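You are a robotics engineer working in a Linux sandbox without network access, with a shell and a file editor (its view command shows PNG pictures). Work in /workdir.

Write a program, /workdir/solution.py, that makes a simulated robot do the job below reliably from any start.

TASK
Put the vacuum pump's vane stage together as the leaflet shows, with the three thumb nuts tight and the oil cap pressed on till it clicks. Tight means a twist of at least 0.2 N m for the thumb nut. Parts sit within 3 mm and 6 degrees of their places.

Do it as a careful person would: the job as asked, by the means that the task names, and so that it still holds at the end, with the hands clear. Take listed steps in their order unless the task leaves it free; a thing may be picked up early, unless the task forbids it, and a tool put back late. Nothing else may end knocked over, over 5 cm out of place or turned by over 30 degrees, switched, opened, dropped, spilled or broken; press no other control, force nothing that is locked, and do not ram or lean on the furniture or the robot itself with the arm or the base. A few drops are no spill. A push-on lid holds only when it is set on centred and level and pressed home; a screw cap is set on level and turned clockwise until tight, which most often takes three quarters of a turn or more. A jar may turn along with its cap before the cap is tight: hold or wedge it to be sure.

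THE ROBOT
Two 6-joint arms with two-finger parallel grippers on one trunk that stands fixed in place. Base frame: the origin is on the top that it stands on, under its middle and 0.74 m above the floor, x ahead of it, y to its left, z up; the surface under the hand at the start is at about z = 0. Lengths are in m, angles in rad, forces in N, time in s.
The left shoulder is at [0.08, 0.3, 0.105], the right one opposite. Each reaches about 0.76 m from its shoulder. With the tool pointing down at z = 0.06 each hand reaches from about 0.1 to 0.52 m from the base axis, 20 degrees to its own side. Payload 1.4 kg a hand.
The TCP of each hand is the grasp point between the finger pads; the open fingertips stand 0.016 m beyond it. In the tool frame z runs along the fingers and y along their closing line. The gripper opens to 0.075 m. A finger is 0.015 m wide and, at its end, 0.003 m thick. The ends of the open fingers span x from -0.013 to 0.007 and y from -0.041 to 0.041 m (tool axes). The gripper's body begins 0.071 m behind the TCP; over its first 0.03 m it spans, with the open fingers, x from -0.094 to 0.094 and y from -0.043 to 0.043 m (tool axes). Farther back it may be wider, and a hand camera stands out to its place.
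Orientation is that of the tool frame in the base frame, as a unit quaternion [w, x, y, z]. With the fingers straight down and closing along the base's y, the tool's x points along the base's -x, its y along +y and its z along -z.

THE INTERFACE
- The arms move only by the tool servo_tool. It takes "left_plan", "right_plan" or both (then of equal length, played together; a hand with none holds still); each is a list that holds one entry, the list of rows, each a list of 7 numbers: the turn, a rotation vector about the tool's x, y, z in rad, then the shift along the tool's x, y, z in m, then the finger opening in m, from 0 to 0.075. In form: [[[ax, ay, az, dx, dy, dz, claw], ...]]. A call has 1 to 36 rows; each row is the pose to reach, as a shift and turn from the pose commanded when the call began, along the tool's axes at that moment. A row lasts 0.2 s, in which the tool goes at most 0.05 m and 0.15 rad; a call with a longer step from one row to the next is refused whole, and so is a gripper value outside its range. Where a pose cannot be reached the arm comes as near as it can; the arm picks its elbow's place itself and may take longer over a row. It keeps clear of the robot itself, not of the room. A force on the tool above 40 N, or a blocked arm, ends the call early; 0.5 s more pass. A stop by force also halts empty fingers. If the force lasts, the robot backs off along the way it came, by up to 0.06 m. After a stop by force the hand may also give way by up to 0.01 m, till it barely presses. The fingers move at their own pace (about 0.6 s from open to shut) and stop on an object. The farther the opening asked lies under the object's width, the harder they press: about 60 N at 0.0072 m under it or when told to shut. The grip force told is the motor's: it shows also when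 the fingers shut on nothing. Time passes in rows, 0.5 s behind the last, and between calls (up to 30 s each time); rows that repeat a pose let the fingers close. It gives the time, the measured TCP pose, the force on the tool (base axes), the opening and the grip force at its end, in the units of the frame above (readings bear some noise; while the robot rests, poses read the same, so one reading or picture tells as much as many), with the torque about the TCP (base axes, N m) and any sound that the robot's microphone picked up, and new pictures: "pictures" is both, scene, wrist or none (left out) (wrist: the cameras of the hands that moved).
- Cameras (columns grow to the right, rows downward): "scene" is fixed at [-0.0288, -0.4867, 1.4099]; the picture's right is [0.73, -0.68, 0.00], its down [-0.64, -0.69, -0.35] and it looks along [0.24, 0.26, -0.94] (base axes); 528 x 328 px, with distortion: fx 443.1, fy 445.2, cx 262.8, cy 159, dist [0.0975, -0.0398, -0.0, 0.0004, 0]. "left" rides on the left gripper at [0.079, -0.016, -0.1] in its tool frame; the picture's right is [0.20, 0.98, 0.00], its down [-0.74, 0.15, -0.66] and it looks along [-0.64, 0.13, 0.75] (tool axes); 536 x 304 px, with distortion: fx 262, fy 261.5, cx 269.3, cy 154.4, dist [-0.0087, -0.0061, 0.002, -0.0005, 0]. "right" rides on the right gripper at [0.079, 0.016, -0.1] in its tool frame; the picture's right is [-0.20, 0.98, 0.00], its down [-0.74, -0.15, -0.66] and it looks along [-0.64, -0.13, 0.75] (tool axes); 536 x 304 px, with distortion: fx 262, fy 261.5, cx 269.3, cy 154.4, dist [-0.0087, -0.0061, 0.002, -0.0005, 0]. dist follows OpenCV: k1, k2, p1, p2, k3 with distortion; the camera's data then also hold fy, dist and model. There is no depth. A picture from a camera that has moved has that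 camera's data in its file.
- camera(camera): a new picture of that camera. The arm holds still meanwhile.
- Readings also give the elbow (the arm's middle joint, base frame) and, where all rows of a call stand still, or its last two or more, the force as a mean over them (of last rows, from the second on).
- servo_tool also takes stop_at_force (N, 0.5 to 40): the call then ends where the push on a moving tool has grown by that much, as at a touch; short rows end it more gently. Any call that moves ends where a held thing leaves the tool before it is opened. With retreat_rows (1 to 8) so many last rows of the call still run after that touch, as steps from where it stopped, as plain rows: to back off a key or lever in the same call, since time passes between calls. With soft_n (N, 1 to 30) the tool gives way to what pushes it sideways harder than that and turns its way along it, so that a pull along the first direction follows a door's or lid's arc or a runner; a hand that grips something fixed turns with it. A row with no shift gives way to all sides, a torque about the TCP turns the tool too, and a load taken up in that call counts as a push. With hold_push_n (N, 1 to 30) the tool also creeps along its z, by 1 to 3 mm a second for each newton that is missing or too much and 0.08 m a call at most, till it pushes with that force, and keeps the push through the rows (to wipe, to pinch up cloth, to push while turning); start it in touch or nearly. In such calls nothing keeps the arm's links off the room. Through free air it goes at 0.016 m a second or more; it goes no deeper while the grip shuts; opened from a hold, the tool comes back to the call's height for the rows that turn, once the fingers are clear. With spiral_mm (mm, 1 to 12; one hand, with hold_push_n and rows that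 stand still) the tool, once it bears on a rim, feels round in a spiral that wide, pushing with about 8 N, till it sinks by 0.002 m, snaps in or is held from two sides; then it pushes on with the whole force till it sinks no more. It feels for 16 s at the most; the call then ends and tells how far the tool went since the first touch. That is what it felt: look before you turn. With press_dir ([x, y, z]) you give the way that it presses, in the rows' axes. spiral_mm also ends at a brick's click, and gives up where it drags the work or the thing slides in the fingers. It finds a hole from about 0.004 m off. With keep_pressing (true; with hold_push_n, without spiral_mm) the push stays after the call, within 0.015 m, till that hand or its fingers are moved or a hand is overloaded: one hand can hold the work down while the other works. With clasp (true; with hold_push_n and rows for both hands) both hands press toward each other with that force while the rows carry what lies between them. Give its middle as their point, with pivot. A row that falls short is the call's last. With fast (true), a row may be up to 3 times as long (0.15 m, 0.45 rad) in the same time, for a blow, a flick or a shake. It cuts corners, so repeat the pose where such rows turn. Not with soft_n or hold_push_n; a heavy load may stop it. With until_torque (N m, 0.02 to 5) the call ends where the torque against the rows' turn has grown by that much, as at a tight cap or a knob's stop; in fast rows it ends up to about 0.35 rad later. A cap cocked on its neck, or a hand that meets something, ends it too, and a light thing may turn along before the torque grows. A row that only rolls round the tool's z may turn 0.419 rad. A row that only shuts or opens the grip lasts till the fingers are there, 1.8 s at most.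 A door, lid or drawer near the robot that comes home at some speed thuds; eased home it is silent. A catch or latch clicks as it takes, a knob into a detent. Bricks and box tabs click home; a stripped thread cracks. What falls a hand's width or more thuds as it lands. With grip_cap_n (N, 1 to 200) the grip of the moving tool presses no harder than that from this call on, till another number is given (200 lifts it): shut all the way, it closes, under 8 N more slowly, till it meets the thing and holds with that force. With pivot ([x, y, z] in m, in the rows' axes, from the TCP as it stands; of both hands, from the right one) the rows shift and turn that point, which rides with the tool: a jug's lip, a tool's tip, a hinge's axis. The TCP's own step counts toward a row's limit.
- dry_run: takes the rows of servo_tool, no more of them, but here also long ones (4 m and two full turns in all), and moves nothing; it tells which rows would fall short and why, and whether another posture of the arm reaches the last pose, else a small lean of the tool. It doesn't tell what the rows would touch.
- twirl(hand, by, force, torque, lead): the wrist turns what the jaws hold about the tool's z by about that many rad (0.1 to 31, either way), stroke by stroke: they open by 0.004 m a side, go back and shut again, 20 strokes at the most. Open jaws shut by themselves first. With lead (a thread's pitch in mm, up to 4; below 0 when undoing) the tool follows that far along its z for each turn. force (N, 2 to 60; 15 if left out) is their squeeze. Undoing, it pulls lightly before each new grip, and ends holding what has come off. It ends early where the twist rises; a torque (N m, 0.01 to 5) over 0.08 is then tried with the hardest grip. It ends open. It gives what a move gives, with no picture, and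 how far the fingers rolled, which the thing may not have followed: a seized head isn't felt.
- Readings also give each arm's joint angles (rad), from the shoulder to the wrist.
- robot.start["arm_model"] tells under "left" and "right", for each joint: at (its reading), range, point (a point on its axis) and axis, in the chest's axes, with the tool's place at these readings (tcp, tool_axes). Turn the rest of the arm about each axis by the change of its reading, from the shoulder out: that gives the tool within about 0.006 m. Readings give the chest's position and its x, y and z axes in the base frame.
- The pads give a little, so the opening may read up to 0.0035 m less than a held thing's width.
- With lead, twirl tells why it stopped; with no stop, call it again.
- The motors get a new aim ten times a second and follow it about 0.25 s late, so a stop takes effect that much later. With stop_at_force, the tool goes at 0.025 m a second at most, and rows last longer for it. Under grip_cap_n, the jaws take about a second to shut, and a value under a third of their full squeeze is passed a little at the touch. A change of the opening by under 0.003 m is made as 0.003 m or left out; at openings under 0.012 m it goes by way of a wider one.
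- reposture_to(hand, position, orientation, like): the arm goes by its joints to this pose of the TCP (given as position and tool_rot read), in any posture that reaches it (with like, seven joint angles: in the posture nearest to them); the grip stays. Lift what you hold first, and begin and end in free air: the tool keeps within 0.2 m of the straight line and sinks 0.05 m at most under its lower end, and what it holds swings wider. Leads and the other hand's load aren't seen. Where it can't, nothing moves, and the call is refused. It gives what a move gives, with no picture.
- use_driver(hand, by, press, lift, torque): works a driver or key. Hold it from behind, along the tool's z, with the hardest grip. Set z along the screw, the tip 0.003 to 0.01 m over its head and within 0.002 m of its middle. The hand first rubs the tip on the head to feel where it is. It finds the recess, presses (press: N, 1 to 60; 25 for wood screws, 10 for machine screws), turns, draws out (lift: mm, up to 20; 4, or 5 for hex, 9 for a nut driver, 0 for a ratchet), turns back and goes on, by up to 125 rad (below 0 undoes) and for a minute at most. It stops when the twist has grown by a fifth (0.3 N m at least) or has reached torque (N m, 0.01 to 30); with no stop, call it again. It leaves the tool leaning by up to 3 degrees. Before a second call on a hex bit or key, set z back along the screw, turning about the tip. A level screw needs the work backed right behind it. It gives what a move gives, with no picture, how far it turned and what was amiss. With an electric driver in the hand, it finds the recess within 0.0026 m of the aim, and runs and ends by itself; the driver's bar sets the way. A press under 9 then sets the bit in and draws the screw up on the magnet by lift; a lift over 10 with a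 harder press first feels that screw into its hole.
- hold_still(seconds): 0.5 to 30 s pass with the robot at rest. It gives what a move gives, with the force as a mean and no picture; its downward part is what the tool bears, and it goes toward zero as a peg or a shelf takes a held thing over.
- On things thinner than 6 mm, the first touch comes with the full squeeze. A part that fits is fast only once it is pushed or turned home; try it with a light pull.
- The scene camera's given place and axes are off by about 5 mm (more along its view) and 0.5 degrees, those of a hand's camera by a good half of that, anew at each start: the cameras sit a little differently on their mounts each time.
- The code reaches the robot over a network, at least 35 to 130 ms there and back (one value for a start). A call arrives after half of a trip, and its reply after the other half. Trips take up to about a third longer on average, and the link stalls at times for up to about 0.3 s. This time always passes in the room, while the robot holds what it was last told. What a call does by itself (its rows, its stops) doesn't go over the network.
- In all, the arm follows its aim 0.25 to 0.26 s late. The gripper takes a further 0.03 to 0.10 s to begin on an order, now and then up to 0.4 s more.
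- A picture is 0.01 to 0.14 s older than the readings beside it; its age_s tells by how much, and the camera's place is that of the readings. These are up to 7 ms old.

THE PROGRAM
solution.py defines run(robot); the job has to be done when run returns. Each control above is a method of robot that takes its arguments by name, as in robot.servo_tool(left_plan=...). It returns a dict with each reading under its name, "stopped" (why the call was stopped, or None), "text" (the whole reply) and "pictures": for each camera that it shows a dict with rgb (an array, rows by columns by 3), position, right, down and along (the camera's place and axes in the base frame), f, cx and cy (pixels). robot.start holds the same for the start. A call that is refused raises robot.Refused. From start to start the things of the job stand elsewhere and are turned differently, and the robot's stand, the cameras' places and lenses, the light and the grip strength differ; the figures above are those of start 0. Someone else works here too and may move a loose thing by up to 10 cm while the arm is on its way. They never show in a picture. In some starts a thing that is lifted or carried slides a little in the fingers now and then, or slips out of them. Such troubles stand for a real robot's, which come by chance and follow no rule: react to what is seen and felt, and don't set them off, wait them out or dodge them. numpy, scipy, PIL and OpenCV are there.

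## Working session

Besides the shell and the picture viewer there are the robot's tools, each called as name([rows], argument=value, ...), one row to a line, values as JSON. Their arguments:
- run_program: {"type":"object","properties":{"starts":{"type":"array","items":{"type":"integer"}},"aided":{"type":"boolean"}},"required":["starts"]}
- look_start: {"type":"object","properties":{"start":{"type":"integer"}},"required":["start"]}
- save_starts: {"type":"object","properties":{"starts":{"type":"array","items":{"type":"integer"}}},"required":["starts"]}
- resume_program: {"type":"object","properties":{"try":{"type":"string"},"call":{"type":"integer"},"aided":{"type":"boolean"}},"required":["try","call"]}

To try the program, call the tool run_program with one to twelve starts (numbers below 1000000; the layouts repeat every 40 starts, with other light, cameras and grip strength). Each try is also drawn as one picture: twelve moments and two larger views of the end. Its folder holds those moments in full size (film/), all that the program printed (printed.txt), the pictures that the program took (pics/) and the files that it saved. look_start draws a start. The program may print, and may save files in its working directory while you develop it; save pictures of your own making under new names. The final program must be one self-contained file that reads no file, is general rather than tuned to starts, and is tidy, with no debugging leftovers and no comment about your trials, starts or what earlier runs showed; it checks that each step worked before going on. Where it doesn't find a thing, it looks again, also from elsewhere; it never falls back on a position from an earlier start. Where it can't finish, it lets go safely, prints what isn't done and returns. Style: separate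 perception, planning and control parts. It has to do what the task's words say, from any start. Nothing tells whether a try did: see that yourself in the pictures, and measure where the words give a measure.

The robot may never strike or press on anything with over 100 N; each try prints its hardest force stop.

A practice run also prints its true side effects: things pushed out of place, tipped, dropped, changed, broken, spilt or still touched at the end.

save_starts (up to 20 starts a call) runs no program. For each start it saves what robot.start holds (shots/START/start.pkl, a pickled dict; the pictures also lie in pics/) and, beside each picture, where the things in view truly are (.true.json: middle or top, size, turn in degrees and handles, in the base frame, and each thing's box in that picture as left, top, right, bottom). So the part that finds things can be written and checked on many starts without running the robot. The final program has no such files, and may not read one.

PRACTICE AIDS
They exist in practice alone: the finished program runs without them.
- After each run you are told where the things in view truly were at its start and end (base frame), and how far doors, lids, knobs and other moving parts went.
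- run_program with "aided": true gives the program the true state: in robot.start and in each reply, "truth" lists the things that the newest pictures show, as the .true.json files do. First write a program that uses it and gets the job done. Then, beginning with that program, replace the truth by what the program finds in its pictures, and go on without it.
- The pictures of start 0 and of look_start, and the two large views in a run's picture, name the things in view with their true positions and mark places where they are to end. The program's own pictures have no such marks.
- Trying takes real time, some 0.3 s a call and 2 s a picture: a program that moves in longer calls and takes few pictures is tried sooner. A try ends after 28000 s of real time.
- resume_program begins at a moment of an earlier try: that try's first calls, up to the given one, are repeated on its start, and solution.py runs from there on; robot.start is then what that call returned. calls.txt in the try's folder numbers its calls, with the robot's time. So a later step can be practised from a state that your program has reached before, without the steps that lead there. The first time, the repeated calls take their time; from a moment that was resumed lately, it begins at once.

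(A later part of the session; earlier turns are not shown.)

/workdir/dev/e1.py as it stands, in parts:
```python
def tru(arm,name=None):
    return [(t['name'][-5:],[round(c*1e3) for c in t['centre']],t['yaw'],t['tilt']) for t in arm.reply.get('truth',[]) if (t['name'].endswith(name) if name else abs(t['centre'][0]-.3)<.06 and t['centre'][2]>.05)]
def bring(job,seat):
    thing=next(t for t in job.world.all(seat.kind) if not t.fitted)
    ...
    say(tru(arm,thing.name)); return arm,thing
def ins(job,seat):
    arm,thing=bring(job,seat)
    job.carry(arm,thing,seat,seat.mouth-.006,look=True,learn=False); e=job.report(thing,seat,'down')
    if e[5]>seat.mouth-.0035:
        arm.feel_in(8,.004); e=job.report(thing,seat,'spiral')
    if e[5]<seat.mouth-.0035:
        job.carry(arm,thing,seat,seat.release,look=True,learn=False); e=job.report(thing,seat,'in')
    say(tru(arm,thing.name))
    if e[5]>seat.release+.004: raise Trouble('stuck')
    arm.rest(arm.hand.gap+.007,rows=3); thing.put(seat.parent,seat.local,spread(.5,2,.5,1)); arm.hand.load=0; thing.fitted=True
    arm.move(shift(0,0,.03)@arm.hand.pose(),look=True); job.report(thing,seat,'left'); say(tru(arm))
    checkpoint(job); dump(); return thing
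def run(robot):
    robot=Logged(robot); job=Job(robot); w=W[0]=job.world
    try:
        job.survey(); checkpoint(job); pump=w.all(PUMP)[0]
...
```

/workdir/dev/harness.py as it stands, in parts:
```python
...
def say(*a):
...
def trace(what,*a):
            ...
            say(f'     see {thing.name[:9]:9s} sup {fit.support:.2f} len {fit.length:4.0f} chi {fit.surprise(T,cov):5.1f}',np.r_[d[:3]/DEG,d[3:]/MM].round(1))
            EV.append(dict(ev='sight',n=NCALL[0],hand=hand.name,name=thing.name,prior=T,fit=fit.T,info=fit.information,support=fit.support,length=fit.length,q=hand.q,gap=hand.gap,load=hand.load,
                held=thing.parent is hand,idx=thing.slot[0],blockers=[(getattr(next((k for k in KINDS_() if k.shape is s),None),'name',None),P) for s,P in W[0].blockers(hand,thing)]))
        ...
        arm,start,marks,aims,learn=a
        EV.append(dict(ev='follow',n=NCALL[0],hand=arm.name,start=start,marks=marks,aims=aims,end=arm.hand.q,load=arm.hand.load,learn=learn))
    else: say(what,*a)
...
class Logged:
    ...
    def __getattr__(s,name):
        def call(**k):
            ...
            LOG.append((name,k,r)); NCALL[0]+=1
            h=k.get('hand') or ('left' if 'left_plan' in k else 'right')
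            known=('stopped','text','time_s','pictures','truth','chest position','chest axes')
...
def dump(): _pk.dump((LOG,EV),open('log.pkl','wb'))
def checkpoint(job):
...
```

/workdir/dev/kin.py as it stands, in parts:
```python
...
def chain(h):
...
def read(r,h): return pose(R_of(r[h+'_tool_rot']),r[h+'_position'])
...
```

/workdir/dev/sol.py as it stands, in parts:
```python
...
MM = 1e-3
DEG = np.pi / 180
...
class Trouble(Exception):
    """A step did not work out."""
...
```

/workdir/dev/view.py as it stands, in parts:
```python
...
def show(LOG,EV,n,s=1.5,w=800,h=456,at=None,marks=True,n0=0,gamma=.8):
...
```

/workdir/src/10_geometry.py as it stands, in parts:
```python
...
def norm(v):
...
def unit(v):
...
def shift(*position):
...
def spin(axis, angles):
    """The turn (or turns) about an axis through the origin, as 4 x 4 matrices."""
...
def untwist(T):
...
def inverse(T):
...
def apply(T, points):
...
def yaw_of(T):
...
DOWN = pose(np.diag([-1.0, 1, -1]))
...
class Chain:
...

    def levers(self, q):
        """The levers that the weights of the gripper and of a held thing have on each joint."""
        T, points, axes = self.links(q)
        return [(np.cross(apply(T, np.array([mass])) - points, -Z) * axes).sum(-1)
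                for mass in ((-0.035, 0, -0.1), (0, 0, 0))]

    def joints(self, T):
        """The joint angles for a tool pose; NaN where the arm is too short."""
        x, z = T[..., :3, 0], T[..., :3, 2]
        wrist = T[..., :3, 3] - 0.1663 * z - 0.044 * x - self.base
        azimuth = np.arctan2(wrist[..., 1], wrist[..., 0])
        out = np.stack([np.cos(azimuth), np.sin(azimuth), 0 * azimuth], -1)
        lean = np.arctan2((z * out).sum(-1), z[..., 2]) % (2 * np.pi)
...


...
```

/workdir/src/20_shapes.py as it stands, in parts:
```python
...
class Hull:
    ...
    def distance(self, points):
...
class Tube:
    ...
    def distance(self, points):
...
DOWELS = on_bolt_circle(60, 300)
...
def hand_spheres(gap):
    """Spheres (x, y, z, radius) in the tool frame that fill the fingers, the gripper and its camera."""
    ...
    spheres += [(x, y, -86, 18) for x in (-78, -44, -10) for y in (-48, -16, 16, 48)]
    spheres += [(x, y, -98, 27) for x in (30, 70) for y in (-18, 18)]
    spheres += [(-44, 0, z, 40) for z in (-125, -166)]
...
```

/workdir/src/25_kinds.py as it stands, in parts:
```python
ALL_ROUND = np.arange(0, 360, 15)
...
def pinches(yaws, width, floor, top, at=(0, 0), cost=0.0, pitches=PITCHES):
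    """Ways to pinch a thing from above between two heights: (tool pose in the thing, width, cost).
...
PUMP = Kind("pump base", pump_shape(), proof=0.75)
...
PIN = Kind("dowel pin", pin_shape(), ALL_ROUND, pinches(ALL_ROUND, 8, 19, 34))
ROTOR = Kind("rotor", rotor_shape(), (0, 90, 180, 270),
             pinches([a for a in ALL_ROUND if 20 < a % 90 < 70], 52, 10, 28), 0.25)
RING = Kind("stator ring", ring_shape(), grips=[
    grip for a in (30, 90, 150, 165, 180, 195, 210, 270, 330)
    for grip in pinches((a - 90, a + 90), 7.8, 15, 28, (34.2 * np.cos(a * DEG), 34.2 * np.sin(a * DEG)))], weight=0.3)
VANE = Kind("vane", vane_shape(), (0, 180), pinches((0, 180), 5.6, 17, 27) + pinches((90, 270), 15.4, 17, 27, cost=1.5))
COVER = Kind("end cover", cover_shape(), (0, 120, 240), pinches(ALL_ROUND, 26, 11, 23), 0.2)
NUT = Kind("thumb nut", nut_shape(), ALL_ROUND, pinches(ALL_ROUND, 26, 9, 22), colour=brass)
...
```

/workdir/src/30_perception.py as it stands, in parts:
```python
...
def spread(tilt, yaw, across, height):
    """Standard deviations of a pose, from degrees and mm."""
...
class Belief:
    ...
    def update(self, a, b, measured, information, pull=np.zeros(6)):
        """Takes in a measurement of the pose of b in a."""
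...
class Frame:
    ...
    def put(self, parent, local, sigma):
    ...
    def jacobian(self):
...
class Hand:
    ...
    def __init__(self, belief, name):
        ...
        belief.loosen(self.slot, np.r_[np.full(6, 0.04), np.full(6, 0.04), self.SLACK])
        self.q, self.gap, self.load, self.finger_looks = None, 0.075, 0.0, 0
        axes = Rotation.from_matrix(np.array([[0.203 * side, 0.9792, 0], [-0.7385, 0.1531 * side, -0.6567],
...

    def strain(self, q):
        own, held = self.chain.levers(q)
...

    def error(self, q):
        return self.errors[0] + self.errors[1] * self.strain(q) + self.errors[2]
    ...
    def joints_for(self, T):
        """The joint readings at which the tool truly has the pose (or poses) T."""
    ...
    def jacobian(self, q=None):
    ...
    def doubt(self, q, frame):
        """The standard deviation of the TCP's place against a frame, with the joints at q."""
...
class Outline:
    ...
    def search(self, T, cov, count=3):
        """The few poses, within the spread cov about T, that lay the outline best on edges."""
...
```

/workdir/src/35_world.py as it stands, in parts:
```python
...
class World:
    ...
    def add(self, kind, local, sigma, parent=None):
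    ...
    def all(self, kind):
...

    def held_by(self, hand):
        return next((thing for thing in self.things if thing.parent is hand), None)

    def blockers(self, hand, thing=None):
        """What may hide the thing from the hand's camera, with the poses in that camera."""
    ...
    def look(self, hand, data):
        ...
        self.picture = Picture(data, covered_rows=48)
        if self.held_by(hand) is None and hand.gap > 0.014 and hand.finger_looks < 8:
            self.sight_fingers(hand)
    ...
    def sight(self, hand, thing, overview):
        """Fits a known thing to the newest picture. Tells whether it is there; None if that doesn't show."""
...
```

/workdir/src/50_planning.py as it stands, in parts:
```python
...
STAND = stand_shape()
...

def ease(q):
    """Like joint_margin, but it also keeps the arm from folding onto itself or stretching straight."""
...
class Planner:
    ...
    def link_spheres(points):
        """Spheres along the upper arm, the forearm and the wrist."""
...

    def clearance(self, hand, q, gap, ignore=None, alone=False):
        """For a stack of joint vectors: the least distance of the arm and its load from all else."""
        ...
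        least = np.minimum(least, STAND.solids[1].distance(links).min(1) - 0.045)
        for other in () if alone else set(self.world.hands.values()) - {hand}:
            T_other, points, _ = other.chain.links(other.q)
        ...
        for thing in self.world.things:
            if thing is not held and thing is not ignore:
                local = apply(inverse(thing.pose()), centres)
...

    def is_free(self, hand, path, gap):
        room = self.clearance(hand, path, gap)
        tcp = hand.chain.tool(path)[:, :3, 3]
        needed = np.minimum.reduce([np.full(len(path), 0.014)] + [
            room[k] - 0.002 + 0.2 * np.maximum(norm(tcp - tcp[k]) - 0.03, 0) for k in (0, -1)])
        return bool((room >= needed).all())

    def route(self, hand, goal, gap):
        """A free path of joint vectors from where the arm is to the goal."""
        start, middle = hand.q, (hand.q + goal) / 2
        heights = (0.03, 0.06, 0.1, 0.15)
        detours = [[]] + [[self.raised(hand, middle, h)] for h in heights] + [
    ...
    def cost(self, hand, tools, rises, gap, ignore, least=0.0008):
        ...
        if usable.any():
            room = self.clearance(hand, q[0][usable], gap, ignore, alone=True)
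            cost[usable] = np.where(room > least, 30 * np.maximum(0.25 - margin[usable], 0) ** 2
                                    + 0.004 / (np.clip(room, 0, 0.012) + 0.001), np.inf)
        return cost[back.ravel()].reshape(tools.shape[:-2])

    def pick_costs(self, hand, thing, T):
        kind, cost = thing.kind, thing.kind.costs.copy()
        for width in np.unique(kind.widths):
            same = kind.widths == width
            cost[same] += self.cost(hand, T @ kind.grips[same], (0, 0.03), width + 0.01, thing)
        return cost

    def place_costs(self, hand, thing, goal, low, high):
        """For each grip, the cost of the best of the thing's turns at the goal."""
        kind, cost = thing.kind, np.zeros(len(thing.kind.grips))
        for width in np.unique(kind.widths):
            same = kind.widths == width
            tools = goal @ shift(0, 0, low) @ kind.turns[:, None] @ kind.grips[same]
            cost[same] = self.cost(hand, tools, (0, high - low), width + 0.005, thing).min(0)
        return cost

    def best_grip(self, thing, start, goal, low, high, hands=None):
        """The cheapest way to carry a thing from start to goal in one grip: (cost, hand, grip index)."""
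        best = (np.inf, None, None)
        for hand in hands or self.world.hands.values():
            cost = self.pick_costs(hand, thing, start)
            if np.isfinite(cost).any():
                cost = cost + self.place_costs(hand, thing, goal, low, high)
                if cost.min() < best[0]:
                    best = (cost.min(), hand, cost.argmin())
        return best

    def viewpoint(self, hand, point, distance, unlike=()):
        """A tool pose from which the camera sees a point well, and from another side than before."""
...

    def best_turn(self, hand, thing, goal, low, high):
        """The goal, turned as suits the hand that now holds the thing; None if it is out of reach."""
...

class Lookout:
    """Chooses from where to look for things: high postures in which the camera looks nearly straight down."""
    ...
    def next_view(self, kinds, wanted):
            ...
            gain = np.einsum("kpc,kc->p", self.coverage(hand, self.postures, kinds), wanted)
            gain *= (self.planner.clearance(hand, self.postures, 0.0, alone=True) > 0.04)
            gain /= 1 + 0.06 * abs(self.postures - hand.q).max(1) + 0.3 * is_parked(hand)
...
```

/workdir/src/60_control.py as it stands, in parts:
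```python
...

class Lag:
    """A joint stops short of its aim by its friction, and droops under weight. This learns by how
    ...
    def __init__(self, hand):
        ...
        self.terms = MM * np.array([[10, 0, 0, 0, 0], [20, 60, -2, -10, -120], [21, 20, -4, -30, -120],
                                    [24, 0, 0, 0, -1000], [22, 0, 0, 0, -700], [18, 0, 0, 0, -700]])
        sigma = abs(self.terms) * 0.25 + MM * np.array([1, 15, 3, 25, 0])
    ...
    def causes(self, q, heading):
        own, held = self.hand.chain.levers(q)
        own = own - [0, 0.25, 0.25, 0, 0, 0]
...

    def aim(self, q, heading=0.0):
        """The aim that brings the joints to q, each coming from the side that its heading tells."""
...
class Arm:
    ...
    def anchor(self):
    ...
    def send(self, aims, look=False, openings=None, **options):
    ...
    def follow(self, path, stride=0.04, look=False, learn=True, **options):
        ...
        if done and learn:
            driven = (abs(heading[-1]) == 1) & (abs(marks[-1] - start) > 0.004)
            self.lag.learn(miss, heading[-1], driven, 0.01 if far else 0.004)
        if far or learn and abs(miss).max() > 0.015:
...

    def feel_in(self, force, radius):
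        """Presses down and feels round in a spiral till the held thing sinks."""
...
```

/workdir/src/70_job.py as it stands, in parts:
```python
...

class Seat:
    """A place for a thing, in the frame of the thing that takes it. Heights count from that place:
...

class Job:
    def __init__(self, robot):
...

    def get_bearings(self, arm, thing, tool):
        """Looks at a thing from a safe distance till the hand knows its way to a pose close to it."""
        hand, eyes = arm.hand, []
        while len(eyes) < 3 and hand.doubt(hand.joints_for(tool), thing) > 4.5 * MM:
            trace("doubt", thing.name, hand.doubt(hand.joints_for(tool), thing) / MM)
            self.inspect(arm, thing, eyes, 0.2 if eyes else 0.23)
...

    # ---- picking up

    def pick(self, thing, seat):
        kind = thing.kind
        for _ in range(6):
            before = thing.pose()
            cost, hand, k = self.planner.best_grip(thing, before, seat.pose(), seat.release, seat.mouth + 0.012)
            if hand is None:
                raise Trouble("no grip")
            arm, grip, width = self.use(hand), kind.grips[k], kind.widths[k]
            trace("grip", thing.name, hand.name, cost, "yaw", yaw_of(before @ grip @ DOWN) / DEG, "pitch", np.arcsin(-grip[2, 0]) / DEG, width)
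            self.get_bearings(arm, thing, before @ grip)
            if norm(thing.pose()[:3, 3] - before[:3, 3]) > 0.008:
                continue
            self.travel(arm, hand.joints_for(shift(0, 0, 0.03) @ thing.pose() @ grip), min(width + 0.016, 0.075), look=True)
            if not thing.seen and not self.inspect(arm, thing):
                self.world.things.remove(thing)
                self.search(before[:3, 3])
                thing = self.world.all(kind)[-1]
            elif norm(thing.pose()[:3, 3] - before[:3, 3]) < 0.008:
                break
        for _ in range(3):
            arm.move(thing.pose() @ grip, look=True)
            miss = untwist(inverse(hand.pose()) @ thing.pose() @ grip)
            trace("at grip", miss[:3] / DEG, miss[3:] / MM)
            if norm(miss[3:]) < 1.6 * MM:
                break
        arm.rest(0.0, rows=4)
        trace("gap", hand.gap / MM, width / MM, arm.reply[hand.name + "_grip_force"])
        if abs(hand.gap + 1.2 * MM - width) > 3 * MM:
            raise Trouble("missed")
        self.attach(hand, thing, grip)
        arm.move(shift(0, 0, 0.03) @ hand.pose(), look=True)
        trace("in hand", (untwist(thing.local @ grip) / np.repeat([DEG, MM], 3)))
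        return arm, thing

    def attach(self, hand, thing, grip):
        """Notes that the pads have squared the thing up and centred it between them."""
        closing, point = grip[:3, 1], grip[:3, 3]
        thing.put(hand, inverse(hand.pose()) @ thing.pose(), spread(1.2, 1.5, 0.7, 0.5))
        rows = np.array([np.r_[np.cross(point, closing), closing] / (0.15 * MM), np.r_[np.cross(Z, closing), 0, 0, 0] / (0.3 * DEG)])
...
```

```bash
cd /workdir && python - <<'EOF'
def sub(f,a,b):
    s=open(f).read(); assert s.count(a)==1,(f,a,s.count(a)); open(f,'w').write(s.replace(a,b))
def between(f,a,b,new):
    s=open(f).read(); i=s.index(a); j=s.index(b,i) if b else len(s); open(f,'w').write(s[:i]+new+s[j:])
G='src/10_geometry.py'
between(G,'    def levers(self, q):','    def joints(self, T):','''    def lever(self, q, point):
        """The lever that a weight at a point of the tool has on each joint."""
        T, points, axes = self.links(q)
        return (np.cross(apply(T, np.array([point])) - points, -Z) * axes).sum(-1)

''')
P='src/30_perception.py'
sub(P,'self.q, self.gap, self.load, self.finger_looks = None, 0.075, 0.0, 0','self.q, self.gap, self.held, self.finger_looks = None, 0.075, None, 0')
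between(P,'    def strain(self, q):','    def error(self, q):','''    def levers(self, q):
        """On each joint: the lever of the gripper's own weight, and the moment of its load in kg m."""
        own = self.chain.lever(q, (-0.035, 0, -0.1))
        if self.held is None:
            return own, 0 * own
        return own, self.held.kind.weight * self.chain.lever(q, self.held.local[:3, 3] + 0.012 * self.held.local[:3, 2])

    def strain(self, q):
        own, load = self.levers(q)
        return own + load / 0.7

''')
W='src/35_world.py'
between(W,'    def held_by(self, hand):','    def blockers(','')
sub(W,'self.held_by(hand) is None','hand.held is None')
C='src/60_control.py'
between(C,'        own, held = self.hand.chain.levers(q)','    def aim(','''        own, load = self.hand.levers(q)
        own = own - [0, 0.25, 0.25, 0, 0, 0]
        return np.stack(np.broadcast_arrays(heading, heading * own, 1, own, load), -1)

''')
sub(C,'[24, 0, 0, 0, -1000], [22, 0, 0, 0, -700], [18, 0, 0, 0, -700]','[24, 0, 0, 0, -980], [22, 0, 0, 0, -980], [18, 0, 0, 0, -980]')
sub(C,'''(abs(marks[-1] - start) > 0.004)
''','''(abs(marks[-1] - start) > 0.004) & (abs(miss) < 0.02)
''')
sub(C,'''JOINT''' if False else '''    def feel_in(self''','''    def can_follow(self, path):
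        """Asks the robot whether it would let the arm go along a path."""
        if self.command is None:
            self.anchor()
        tools = self.hand.chain.tool(self.lag.aim(path[np.linspace(0, len(path) - 1, min(len(path), 36)).astype(int)]))
        plan = [[*untwist(inverse(self.command) @ T).tolist(), self.opening] for T in tools]
        return "fall short" not in self.robot.dry_run(**{self.name + "_plan": [plan]})["text"]

    def press(self, force, look=True):
        """Pushes straight down with a force, by aiming each joint past its place, and lets up again."""
        hand = self.hand
        torque = hand.chain.jacobian(hand.q + hand.error(hand.q), hand.pose()[:3, 3])[5] * -force
        shares = np.r_[np.linspace(0, 1, 7)[1:], 1, 1, 1][:, None]
        self.send(self.lag.aim(hand.q + shares * torque / STIFFNESS, np.clip(torque, -1, 1)))
        pressed = self.reply
        self.rest(rows=2, look=look)
        return pressed

    def feel_in(self''')
sub(C,'class Lag:','''STIFFNESS = np.array([80.0, 80, 80, 10, 10, 10])  # of the joints, in N m per rad


class Lag:''')
K='src/25_kinds.py'
sub(K,'''pinches((a - 90, a + 90), 7.8, 15, 28, (34.2 * np.cos(a * DEG), 34.2 * np.sin(a * DEG)))], weight=0.3)''','''pinches((a - 90, a + 90), 10.8, 15, 28, (32.9 * np.cos(a * DEG), 32.9 * np.sin(a * DEG)))], weight=0.5)''')
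sub(K,'52, 10, 28), 0.25)','52, 10, 28), 0.3)')
sub(K,'pinches(ALL_ROUND, 26, 11, 23), 0.2)','pinches(ALL_ROUND, 27.5, 11, 23), 0.13)')
S='src/20_shapes.py'
sub(S,'spheres += [(x, y, -98, 27) for x in (30, 70) for y in (-18, 18)]','spheres += [(x, y, -104, 24) for x in (30, 72) for y in (-18, 18)]')
L='src/50_planning.py'
between(L,'    def clearance(self','        for other in () if alone','''    def spheres(self, hand, q, gap, ignore):
        """For a stack of joint vectors: centres and radii of the hand with its load, and of the links."""
        T, points, _ = hand.chain.links(q + hand.error(q))
        spheres = hand_spheres(gap)
        if hand.held is not None and hand.held is not ignore:
            skin = apply(hand.held.local, np.r_[hand.held.shape.corners, hand.held.shape.points[::8]])
            spheres = np.r_[spheres, np.c_[skin, np.zeros(len(skin))]]
        return apply(T, spheres[:, :3]), spheres[:, 3], *self.link_spheres(points)

    def elbow_room(self, hand, q, gap, ignore=None):
        """The least distance of the hand from its own upper arm, and of both from the stand."""
        own, radii, links, _ = self.spheres(hand, q, gap, ignore)
        return np.minimum.reduce([(norm(own[:, :, None] - links[:, None, :3]) - radii[:, None] - 0.03).min((1, 2)),
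                                  (STAND.distance(own) - radii).min(1), STAND.solids[1].distance(links).min(1) - 0.045])

    def clearance(self, hand, q, gap, ignore=None, alone=False):
        """The least distance of the arm and its load from the table, the things and the other arm."""
        own, radii, links, link_radii = self.spheres(hand, q, gap, ignore)
        centres, radii = np.concatenate([own, links[:, 3:]], 1), np.r_[radii, link_radii[3:]]
        least = (centres[..., 2] - radii).min(1)
''')
sub(L,'if thing is not held and thing is not ignore','if thing is not hand.held and thing is not ignore')
between(L,'    def is_free(','    def route(','''    def is_free(self, hand, path, gap):
        """Whether the path keeps its distance from all else, or near its ends no less than there."""
        tcp = hand.chain.tool(path)[:, :3, 3]
        leeway = [0.2 * np.maximum(norm(tcp - tcp[k]) - 0.03, 0) - 0.002 for k in (0, -1)]
        for measure, wanted in ((self.elbow_room, 0.03), (self.clearance, 0.014)):
            room = measure(hand, path, gap)
            if (room < np.minimum(wanted, np.minimum(room[0] + leeway[0], room[-1] + leeway[1]))).any():
                return False
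        return True

''')
between(L,'            room = self.clearance(hand, q[0][usable]','        return cost[back','''            room = self.clearance(hand, q[0][usable], gap, ignore, alone=True)
            elbow_room = self.elbow_room(hand, q[0][usable], gap, ignore)
            cost[usable] = np.where((room > least) & (elbow_room > least - 0.015),
                                    30 * np.maximum(0.25 - margin[usable], 0) ** 2 + 2000 * np.maximum(0.04 - elbow_room, 0) ** 2
                                    + 0.004 / (np.clip(room, 0, 0.012) + 0.001), np.inf)
''')
between(L,'    def pick_costs(','    def viewpoint(','''    def pick_costs(self, hand, thing, T):
        kind, cost = thing.kind, thing.kind.costs.copy()
        for width in np.unique(kind.widths):
            same = kind.widths == width
            cost[same] += self.cost(hand, T @ kind.grips[same], (0, APPROACH), width + 0.01, thing)
        return cost

    def place_costs(self, hand, thing, seat):
        """For each grip, the cost of the best of the thing's turns in the seat."""
        kind, cost = thing.kind, np.zeros(len(thing.kind.grips))
        for width in np.unique(kind.widths):
            same = kind.widths == width
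            tools = seat.pose(seat.release) @ kind.turns[:, None] @ kind.grips[same]
            cost[same] = self.cost(hand, tools, (0, seat.entry - seat.release), width + 0.005, thing).min(0)
        return cost

    def grips(self, things, seat):
        """The ways to carry one of the things to a seat in one grip, best first: (thing, hand, grip index)."""
        options = []
        for hand in self.world.hands.values():
            picking = np.array([self.pick_costs(hand, thing, thing.pose()) for thing in things])
            if np.isfinite(picking).any():
                cost = picking + self.place_costs(hand, things[0], seat)
                options += [(cost[i, k], things[i], hand, k) for i, k in np.argwhere(np.isfinite(cost))]
        return [option[1:] for option in sorted(options, key=lambda option: option[0])]

''')
between(L,'    def best_turn(','class Lookout','''    def best_turn(self, hand, seat):
        """The turn in the seat that suits the hand that holds the thing; None if it is out of reach."""
        thing = hand.held
        tools = seat.pose(seat.release) @ thing.kind.turns @ inverse(thing.local)
        cost = self.cost(hand, tools, (0, seat.entry - seat.release), hand.gap + 0.005, thing, least=-0.002)
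        return thing.kind.turns[cost.argmin()] if np.isfinite(cost.min()) else None


''')
sub(L,"            gain *= (self.planner.clearance(hand, self.postures, 0.0, alone=True) > 0.04)","            gain *= np.minimum(self.planner.clearance(hand, self.postures, 0.0, alone=True),\n                               self.planner.elbow_room(hand, self.postures, 0.0)) > 0.04")
sub(L,'''def ease(q):''','''APPROACH = 0.03  # the height from which the fingers come down on a thing


class Seat:
    """A place for a thing, in the frame of the thing that takes it. Heights count from that place: the
    thing meets the first rim at mouth, and the fingers let go at release. push is in N."""

    def __init__(self, kind, parent, local, mouth=0.0, release=0.0, push=0.0):
        self.kind, self.parent, self.local, self.push = kind, parent, local, push
        self.mouth, self.release, self.entry = mouth * MM, release * MM, (mouth + 16) * MM

    def pose(self, height=0.0):
        return (np.eye(4) if self.parent is None else self.parent.pose()) @ self.local @ shift(0, 0, height)

    def offset(self, thing):
        """The twist from the seat to the thing, without the turn that a round thing doesn't show."""
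        T = inverse(self.pose()) @ thing.pose()
        return untwist(T @ spin(Z, -yaw_of(T)) if thing.kind.round else T)


def ease(q):''')
J='src/70_job.py'
between(J,'class Seat:','class Job:','')
between(J,'    # ---- picking up',None,'''    # ---- picking up

    def choose(self, seat, failed):
        """The best of the grips not yet tried that the robot lets the arm take: (arm, thing, grip index)."""
        things = [thing for thing in self.world.all(seat.kind) if not thing.fitted]
        for thing, hand, k in self.planner.grips(things, seat)[:60]:
            if (thing, hand, k) not in failed:
                tool = thing.pose() @ thing.kind.grips[k]
                way_down = hand.joints_for(np.array([shift(0, 0, z) @ tool for z in (APPROACH, 0.015, 0)]))
                if self.planner.elbow_room(hand, way_down, 0.03).min() > 0.04 or self.use(hand).can_follow(
                        np.r_[self.planner.route(hand, way_down[0], 0.03), way_down]):
                    return self.use(hand), thing, k
                failed.add((thing, hand, k))
        raise Trouble("there is no way to grip it")

    def reach_for(self, seat, failed):
        """Brings open fingers over a thing for the seat, following it if it has been moved."""
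        for _ in range(8):
            arm, thing, k = self.choose(seat, failed)
            hand, before, grip = arm.hand, thing.pose(), thing.kind.grips[k]
            trace("grip", thing.name, hand.name, "yaw", round(yaw_of(before @ grip @ DOWN) / DEG), "pitch", round(np.arcsin(-grip[2, 0]) / DEG), thing.kind.widths[k])
            over_seat = hand.joints_for(seat.pose(seat.entry) @ thing.kind.turns @ grip)
            self.get_bearings(arm, seat.parent, over_seat[ease(over_seat).argmax()])
            self.get_bearings(arm, thing, hand.joints_for(before @ grip))
            if norm(thing.pose()[:3, 3] - before[:3, 3]) > 0.008:
                continue
            self.travel(arm, hand.joints_for(shift(0, 0, APPROACH) @ thing.pose() @ grip),
                        min(thing.kind.widths[k] + 0.016, 0.075), look=True)
            if not thing.seen and not self.inspect(arm, thing):
                self.world.things.remove(thing)
                self.search(before[:3, 3])
            elif norm(thing.pose()[:3, 3] - before[:3, 3]) < 0.008 and norm(hand.pose()[:3, 3] - before[:3, 3]) < 0.1:
                return arm, thing, k
        raise Trouble("it is not where it seemed to be")

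    def pick(self, seat, failed):
        arm, thing, k = self.reach_for(seat, failed)
        hand, grip, width = arm.hand, thing.kind.grips[k], thing.kind.widths[k]
        failed.add((thing, hand, k))
        for _ in range(4):
            arm.move(thing.pose() @ grip, look=True)
            miss = untwist(inverse(hand.pose()) @ thing.pose() @ grip)
            trace("at grip", miss[:3] / DEG, miss[3:] / MM)
            if norm(miss[3:]) < 1.6 * MM:
                break
        if norm(miss[3:]) > 4 * MM:
            raise Trouble("the fingers do not get to it")
        arm.rest(0.0, rows=4)
        trace("gap", hand.gap / MM, width / MM)
        if abs(hand.gap + MM - width) > 3 * MM:
            raise Trouble("the fingers missed it")
        self.world.grasp(hand, thing, grip)
        arm.rise(APPROACH, look=True)
        trace("in hand", (untwist(thing.local @ grip) / np.repeat([DEG, MM], 3)))
        return arm, thing

    # ---- putting in

    def carry(self, arm, seat, height, **options):
        """Moves the held thing straight to a height over its seat. Returns how it lies to the seat."""
        thing, goal = arm.hand.held, seat.pose(height)
        if thing.kind.round:
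            goal = goal @ spin(Z, yaw_of(inverse(goal) @ thing.pose()))
        arm.move(goal @ inverse(thing.local), look=True, **options)
        return self.report(thing, seat, f"at {height / MM:.0f}")

    def present(self, arm, seat):
        hand = arm.hand
        turn = self.planner.best_turn(hand, seat)
        if turn is None:
            raise Trouble("its place is out of reach")
        seat.local = seat.local @ turn
        self.travel(arm, hand.joints_for(seat.pose(seat.entry) @ inverse(hand.held.local)), look=True)
        self.report(hand.held, seat, "presented")

    def line_up(self, arm, seat):
        """Brings the held thing just over the mouth of its seat."""
        offset = seat.offset(arm.hand.held)
        for _ in range(5):
            if offset[5] < seat.mouth + MM:
                arm.rise(seat.mouth + 0.006 - offset[5])
            offset = self.carry(arm, seat, seat.mouth + (0.004 if norm(offset[3:5]) < 0.006 else 0.01))
            if norm(offset[3:5]) < 0.8 * MM and abs(offset[2]) < 0.6 * DEG:
                return

    def insert(self, arm, seat):
        """Lowers the held thing through the mouth of its seat, by sight and then by feel."""
        thing = arm.hand.held
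        for _ in range(4):
            self.line_up(arm, seat)
            offset = self.carry(arm, seat, max(seat.mouth - 0.007, seat.release - 0.002), learn=False)
            if offset[5] > seat.mouth - 0.004:
                arm.feel_in(8, 0.004)
                offset = self.report(thing, seat, "spiral")
            if offset[5] < seat.mouth - 0.004:
                break
            self.world.touch(thing, seat.pose(seat.mouth)[2, 3])
        else:
            raise Trouble("it does not go in")
        if offset[5] > seat.release + 0.003:
            offset = self.carry(arm, seat, seat.release, learn=False)
        if seat.push or offset[5] > seat.release + 0.003:
            arm.press(seat.push or 12)
            offset = self.report(thing, seat, "pressed")
        if offset[5] > seat.release + 0.004:
            raise Trouble("it sticks on the way in")

    def release(self, arm, seat):
        thing = arm.hand.held
        self.world.release(arm.hand, seat.parent, seat.local @ shift(0, 0, seat.release / 4), spread(1, 1, 0.6, 1 + seat.release / MM / 3))
        arm.rest(arm.hand.gap + 0.007, rows=3)
        arm.rise(APPROACH, look=True)
        self.report(thing, seat, f"left {thing.seen}")
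        thing.fitted = True

    def report(self, thing, seat, what):
        e = seat.offset(thing)
        trace(what, (e[:3] / DEG).round(1), (e[3:] / MM).round(1))
        return e
''')
sub(J,'def get_bearings(self, arm, thing, tool):','def get_bearings(self, arm, thing, q):')
sub(J,'knows its way to a pose close to it','knows its way to a posture close to it')
sub(J,'''hand.doubt(hand.joints_for(tool), thing) > 4.5 * MM:
            trace("doubt", thing.name, hand.doubt(hand.joints_for(tool), thing) / MM)''','''hand.doubt(q, thing) > 4.5 * MM:
            trace("doubt", thing.name, hand.doubt(q, thing) / MM)''')
sub(W,'    def blockers(','''    def grasp(self, hand, thing, grip):
        """Notes that the pads have squared the thing up and centred it between them."""
        closing, point = grip[:3, 1], grip[:3, 3]
        thing.put(hand, inverse(hand.pose()) @ thing.pose(), spread(1.2, 1.5, 0.7, 0.5))
        rows = np.array([np.r_[np.cross(point, closing), closing] / (0.15 * MM),
                         np.r_[np.cross(Z, closing), 0, 0, 0] / (0.3 * DEG)])
        self.belief.update(hand, thing, inverse(grip), rows.T @ rows)
        hand.held = thing

    def release(self, hand, parent, local, sigma):
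        hand.held.put(parent, local, sigma)
        hand.held = None

    def touch(self, thing, height):
        """Notes that a held thing stands on something at a height. A picture tells its distance poorly,
        so the estimate gives way along the line of sight."""
        T = thing.pose()
        ray = unit(T[:3, 3] - thing.parent.camera.pose()[:3, 3])
        slide = np.clip((height - T[2, 3]) / ray[2], -0.005, 0.005)
        thing.local = thing.local @ shift(T[:3, :3].T @ ray * slide * 0.7)

    def blockers(''')
sub(C,'    def can_follow(','''    def rise(self, height, **options):
        return self.move(shift(0, 0, height) @ self.hand.pose(), **options)

    def can_follow(''')
H='dev/harness.py'
s=open(H).read().replace('load=hand.load','load=hand.held.kind.weight if hand.held else 0').replace('load=arm.hand.load','load=arm.hand.held.kind.weight if arm.hand.held else 0')
s=s.replace('''            h=k.get('hand')''','''            if name=='dry_run': say('  dry',r['text'][:130]); NCALL[0]-=0; return r
            h=k.get('hand')''')
s+='''def tru(arm,name=None):
    return [(t['name'][-5:],[round(c*1e3) for c in t['centre']],t['yaw'],t['tilt']) for t in arm.reply.get('truth',[]) if (t['name'].endswith(name) if name else abs(t['centre'][0]-.3)<.06 and t['centre'][2]>.05)]
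'''
open(H,'w').write(s)
open('dev/e1.py','w').write('''def ins(job,seat):
    arm,thing=job.pick(seat,set()); job.present(arm,seat); job.insert(arm,seat); job.release(arm,seat); say(tru(arm,thing.name))
    checkpoint(job); dump(); return thing
def run(robot):
    robot=Logged(robot); job=Job(robot); w=W[0]=job.world
    try:
        job.survey(); checkpoint(job); pump=w.all(PUMP)[0]
        for x,y in DOWELS: ins(job,Seat(PIN,pump,shift(x*MM,y*MM,-.009),9,0,20))
        rotor=ins(job,Seat(ROTOR,pump,shift(-.003,0,0),24.5,0))
        ins(job,Seat(RING,pump,np.eye(4),51,14))
        for k in range(4): ins(job,Seat(VANE,rotor,spin(Z,k*np.pi/2)@shift(.0185,0,0),28,13))
        ins(job,Seat(COVER,pump,shift(0,0,.028),23,0))
    except Exception: say(_tb.format_exc()); print(_tb.format_exc()[-150:])
    dump()
''')
EOF
python build.py e1 && cat tmp/feas.py
```

```text
import sys; sys.path.insert(0,'/workdir/dev')
from sim import *
for s in map(int,sys.argv[1:]):
    w=world_of(s); pl=Planner(w); P=w.pump; out=[]
    steps=[(PIN,shift(x*MM,y*MM,-.008),0,.008) for x,y in DOWELS]+[(ROTOR,shift(-.003,0,0),0,.0245),(RING,np.eye(4),.014,.051)]+[(VANE,shift(-.003,0,0)@spin(Z,k*np.pi/2)@shift(.0185,0,0),.013,.028) for k in range(4)]+[(COVER,shift(0,0,.028),0,.023)]+[(NUT,shift(x*MM,y*MM,.0365),0,.0145) for x,y in STUDS]+[(CAP,shift(0,0,.028+.0232),0,.008)]
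    for kind,local,rel,mouth in steps:
        c=[t for t in w.all(kind) if not t.fitted]
        if not c: continue
        t=c[0]; cost,h,k=pl.best_grip(t,t.pose(),P.pose()@local,rel,mouth+.012)
        if h is None:
            pc=[pl.pick_costs(h,t,t.pose()).min() for h in w.hands.values()]; qc=[pl.place_costs(h,t,P.pose()@local,rel,mouth+.012).min() for h in w.hands.values()]
            out.append(f'!{t.name}{t.pose()[:2,3]} pick {np.array(pc)} place {np.array(qc)}')
        else:
            sp=hand_spheres(kind.widths[k]+.016); d=(WEDGE.distance(apply(inverse(w.leaflet)@t.pose()@kind.grips[k],sp[:,:3]))-sp[:,3]).min()
            if d<.03: out.append(f'leaf {t.name} {d*1e3:.0f}')
            if cost>3: out.append(f'{t.name[-4:]}:{cost:.1f}')
        t.put(P,local,np.zeros(6)); t.fitted=True
    print(s,P.pose()[1,3],*out,flush=True)
```

run_program(starts=[5,19,7,0], aided=true)

```text
start 5: the program ran to its end; ended at 387 s after 162 calls; force stops 0; side effects: none; picture: runs/020_start5/film.png
truly, at the start (base frame, m): dowel pin middle [0.38, 0.332, 0.021], turned -90.0 degrees; dowel pin middle [0.38, 0.288, 0.021], turned -90.0 degrees; slotted rotor middle [0.212, 0.296, 0.014], turned 171.0 degrees; stator ring middle [0.155, 0.139, 0.014], turned 162.0 degrees; vane middle [0.23, -0.183, 0.018], turned 0.0 degrees; vane middle [0.23, -0.221, 0.018], turned 0.0 degrees; vane middle [0.23, -0.259, 0.018], turned 0.0 degrees; vane middle [0.23, -0.297, 0.018], turned 0.0 degrees; end cover middle [0.341, -0.316, 0.016], turned -120.0 degrees; thumb nut middle [0.133, -0.01, 0.011], turned -99.0 degrees; thumb nut middle [0.041, -0.169, 0.011], turned 110.0 degrees; thumb nut middle [0.42, -0.059, 0.011], turned 78.0 degrees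; oil cap middle [0.169, -0.131, 0.008], turned 30.0 degrees; leaflet middle [0.636, -0.101, 0.133], turned -88.0 degrees; oil can middle [0.66, 0.5, 0.093], turned -75.0 degrees; parts bin middle [0.62, -0.58, 0.063], turned -92.0 degrees
truly, at the end (base frame, m): slotted rotor middle [0.297, 0.0, 0.066], turned 90.0 degrees; stator ring middle [0.309, 0.0, 0.066], turned -90.0 degrees; end cover middle [0.295, -0.009, 0.096], turned 150.0 degrees; thumb nut middle [0.133, -0.01, 0.011], turned -99.0 degrees; thumb nut middle [0.041, -0.169, 0.011], turned 110.0 degrees; thumb nut middle [0.42, -0.059, 0.011], turned 78.0 degrees; oil cap middle [0.169, -0.131, 0.008], turned 30.0 degrees; leaflet middle [0.636, -0.101, 0.133], turned -88.0 degrees

start 19: the program ran to its end; ended at 439 s after 181 calls; force stops 0; side effects: none; picture: runs/020_start19/film.png
truly, at the start (base frame, m): dowel pin middle [0.38, 0.432, 0.021], turned -90.0 degrees; dowel pin middle [0.38, 0.388, 0.021], turned -90.0 degrees; slotted rotor middle [0.523, 0.337, 0.014], turned 87.0 degrees; stator ring middle [0.107, 0.128, 0.014], turned 80.0 degrees; vane middle [0.23, -0.121, 0.018], turned 0.0 degrees; vane middle [0.23, -0.159, 0.018], turned 0.0 degrees; vane middle [0.23, -0.197, 0.018], turned 0.0 degrees; end cover middle [0.33, -0.325, 0.016], turned 118.0 degrees; thumb nut middle [0.415, 0.02, 0.011], turned -22.0 degrees; thumb nut middle [0.283, -0.085, 0.011], turned -111.0 degrees; thumb nut middle [0.402, 0.223, 0.011], turned 142.0 degrees; oil cap middle [0.322, -0.033, 0.008], turned 163.0 degrees; leaflet middle [0.569, -0.132, 0.133], turned -95.0 degrees; parts bin middle [0.62, -0.48, 0.063], turned -92.0 degrees; oil can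 middle [0.66, 0.6, 0.093], turned -75.0 degrees
truly, at the end (base frame, m): dowel pin middle [0.323, 0.141, 0.057], turned 150.0 degrees; slotted rotor middle [0.297, 0.1, 0.066], turned 0.0 degrees; stator ring middle [0.309, 0.1, 0.066], turned -90.0 degrees; vane middle [0.316, 0.1, 0.066], turned 1.0 degrees; vane middle [0.298, 0.082, 0.066], turned 90.0 degrees; vane middle [0.297, 0.118, 0.066], turned -90.0 degrees; vane middle [0.28, 0.099, 0.066], turned 180.0 degrees; end cover middle [0.295, 0.092, 0.096], turned 150.0 degrees; thumb nut middle [0.415, 0.02, 0.011], turned -22.0 degrees; thumb nut middle [0.283, -0.085, 0.011], turned -111.0 degrees; thumb nut middle [0.402, 0.223, 0.011], turned 142.0 degrees; oil cap middle [0.322, -0.033, 0.008], turned 163.0 degrees; leaflet middle [0.569, -0.132, 0.133], turned -95.0 degrees

start 7: the program ran to its end; ended at 161 s after 56 calls; force stops 0; side effects: none; picture: runs/020_start7/film.png
truly, at the start (base frame, m): dowel pin middle [0.38, 0.182, 0.021], turned -90.0 degrees; dowel pin middle [0.38, 0.138, 0.021], turned -90.0 degrees; slotted rotor middle [0.189, 0.078, 0.014], turned -80.0 degrees; stator ring middle [0.598, -0.001, 0.014], turned 173.0 degrees; end cover middle [0.345, -0.562, 0.016], turned 143.0 degrees; thumb nut middle [0.179, -0.254, 0.011], turned -148.0 degrees; thumb nut middle [0.407, 0.001, 0.011], turned -141.0 degrees; oil cap middle [0.273, 0.016, 0.008], turned -86.0 degrees; leaflet middle [0.639, -0.397, 0.133], turned -96.0 degrees; oil can middle [0.66, 0.35, 0.093], turned -75.0 degrees
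truly, at the end (base frame, m): dowel pin middle [0.323, -0.109, 0.057], turned -91.0 degrees; dowel pin middle [0.38, 0.138, 0.021], turned -90.0 degrees; slotted rotor middle [0.189, 0.078, 0.014], turned -80.0 degrees; stator ring middle [0.598, -0.001, 0.014], turned 173.0 degrees; end cover middle [0.345, -0.562, 0.016], turned 143.0 degrees; thumb nut middle [0.32, -0.338, 0.011], turned -162.0 degrees; thumb nut middle [0.179, -0.254, 0.011], turned -148.0 degrees; thumb nut middle [0.407, 0.001, 0.011], turned -141.0 degrees; oil can middle [0.66, 0.35, 0.093], turned -75.0 degrees
^^^^^^^^^
  File "solution.py", line 1539, in pick
    raise Trouble("the fingers do not get to it")
<run_path>.Trouble: the fingers do not get to it

start 0: the program ran to its end; ended at 398 s after 175 calls; force stops 0; side effects: none; picture: runs/020_start0/film.png
truly, at the start (base frame, m): dowel pin middle [0.38, 0.232, 0.021], turned -90.0 degrees; dowel pin middle [0.38, 0.188, 0.021], turned -90.0 degrees; slotted rotor middle [0.307, 0.085, 0.014], turned -87.0 degrees; stator ring middle [0.161, -0.043, 0.014], turned 159.0 degrees; end cover middle [0.434, -0.377, 0.016], turned -132.0 degrees; thumb nut middle [0.445, -0.273, 0.011], turned 52.0 degrees; thumb nut middle [0.501, -0.162, 0.011], turned -115.0 degrees; thumb nut middle [0.164, -0.349, 0.011], turned 84.0 degrees; oil cap middle [0.344, 0.317, 0.008], turned 164.0 degrees; leaflet middle [0.643, -0.269, 0.133], turned -90.0 degrees; oil can middle [0.66, 0.4, 0.093], turned -75.0 degrees
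truly, at the end (base frame, m): dowel pin middle [0.323, -0.141, 0.057], turned -3.0 degrees; dowel pin middle [0.323, -0.059, 0.057], turned -31.0 degrees; slotted rotor middle [0.297, -0.1, 0.066], turned 0.0 degrees; stator ring middle [0.309, -0.1, 0.066], turned -90.0 degrees; vane middle [0.297, -0.119, 0.066], turned 90.0 degrees; vane middle [0.316, -0.1, 0.066], turned 0.0 degrees; vane middle [0.278, -0.1, 0.066], turned 0.0 degrees; vane middle [0.296, -0.083, 0.066], turned 91.0 degrees; end cover middle [0.309, -0.1, 0.096], turned -90.0 degrees; thumb nut middle [0.445, -0.273, 0.011], turned 52.0 degrees; thumb nut middle [0.501, -0.162, 0.011], turned -115.0 degrees; thumb nut middle [0.164, -0.349, 0.011], turned 84.0 degrees; oil cap middle [0.344, 0.317, 0.008], turned 164.0 degrees; leaflet middle [0.643, -0.269, 0.133], turned -90.0 degrees
```

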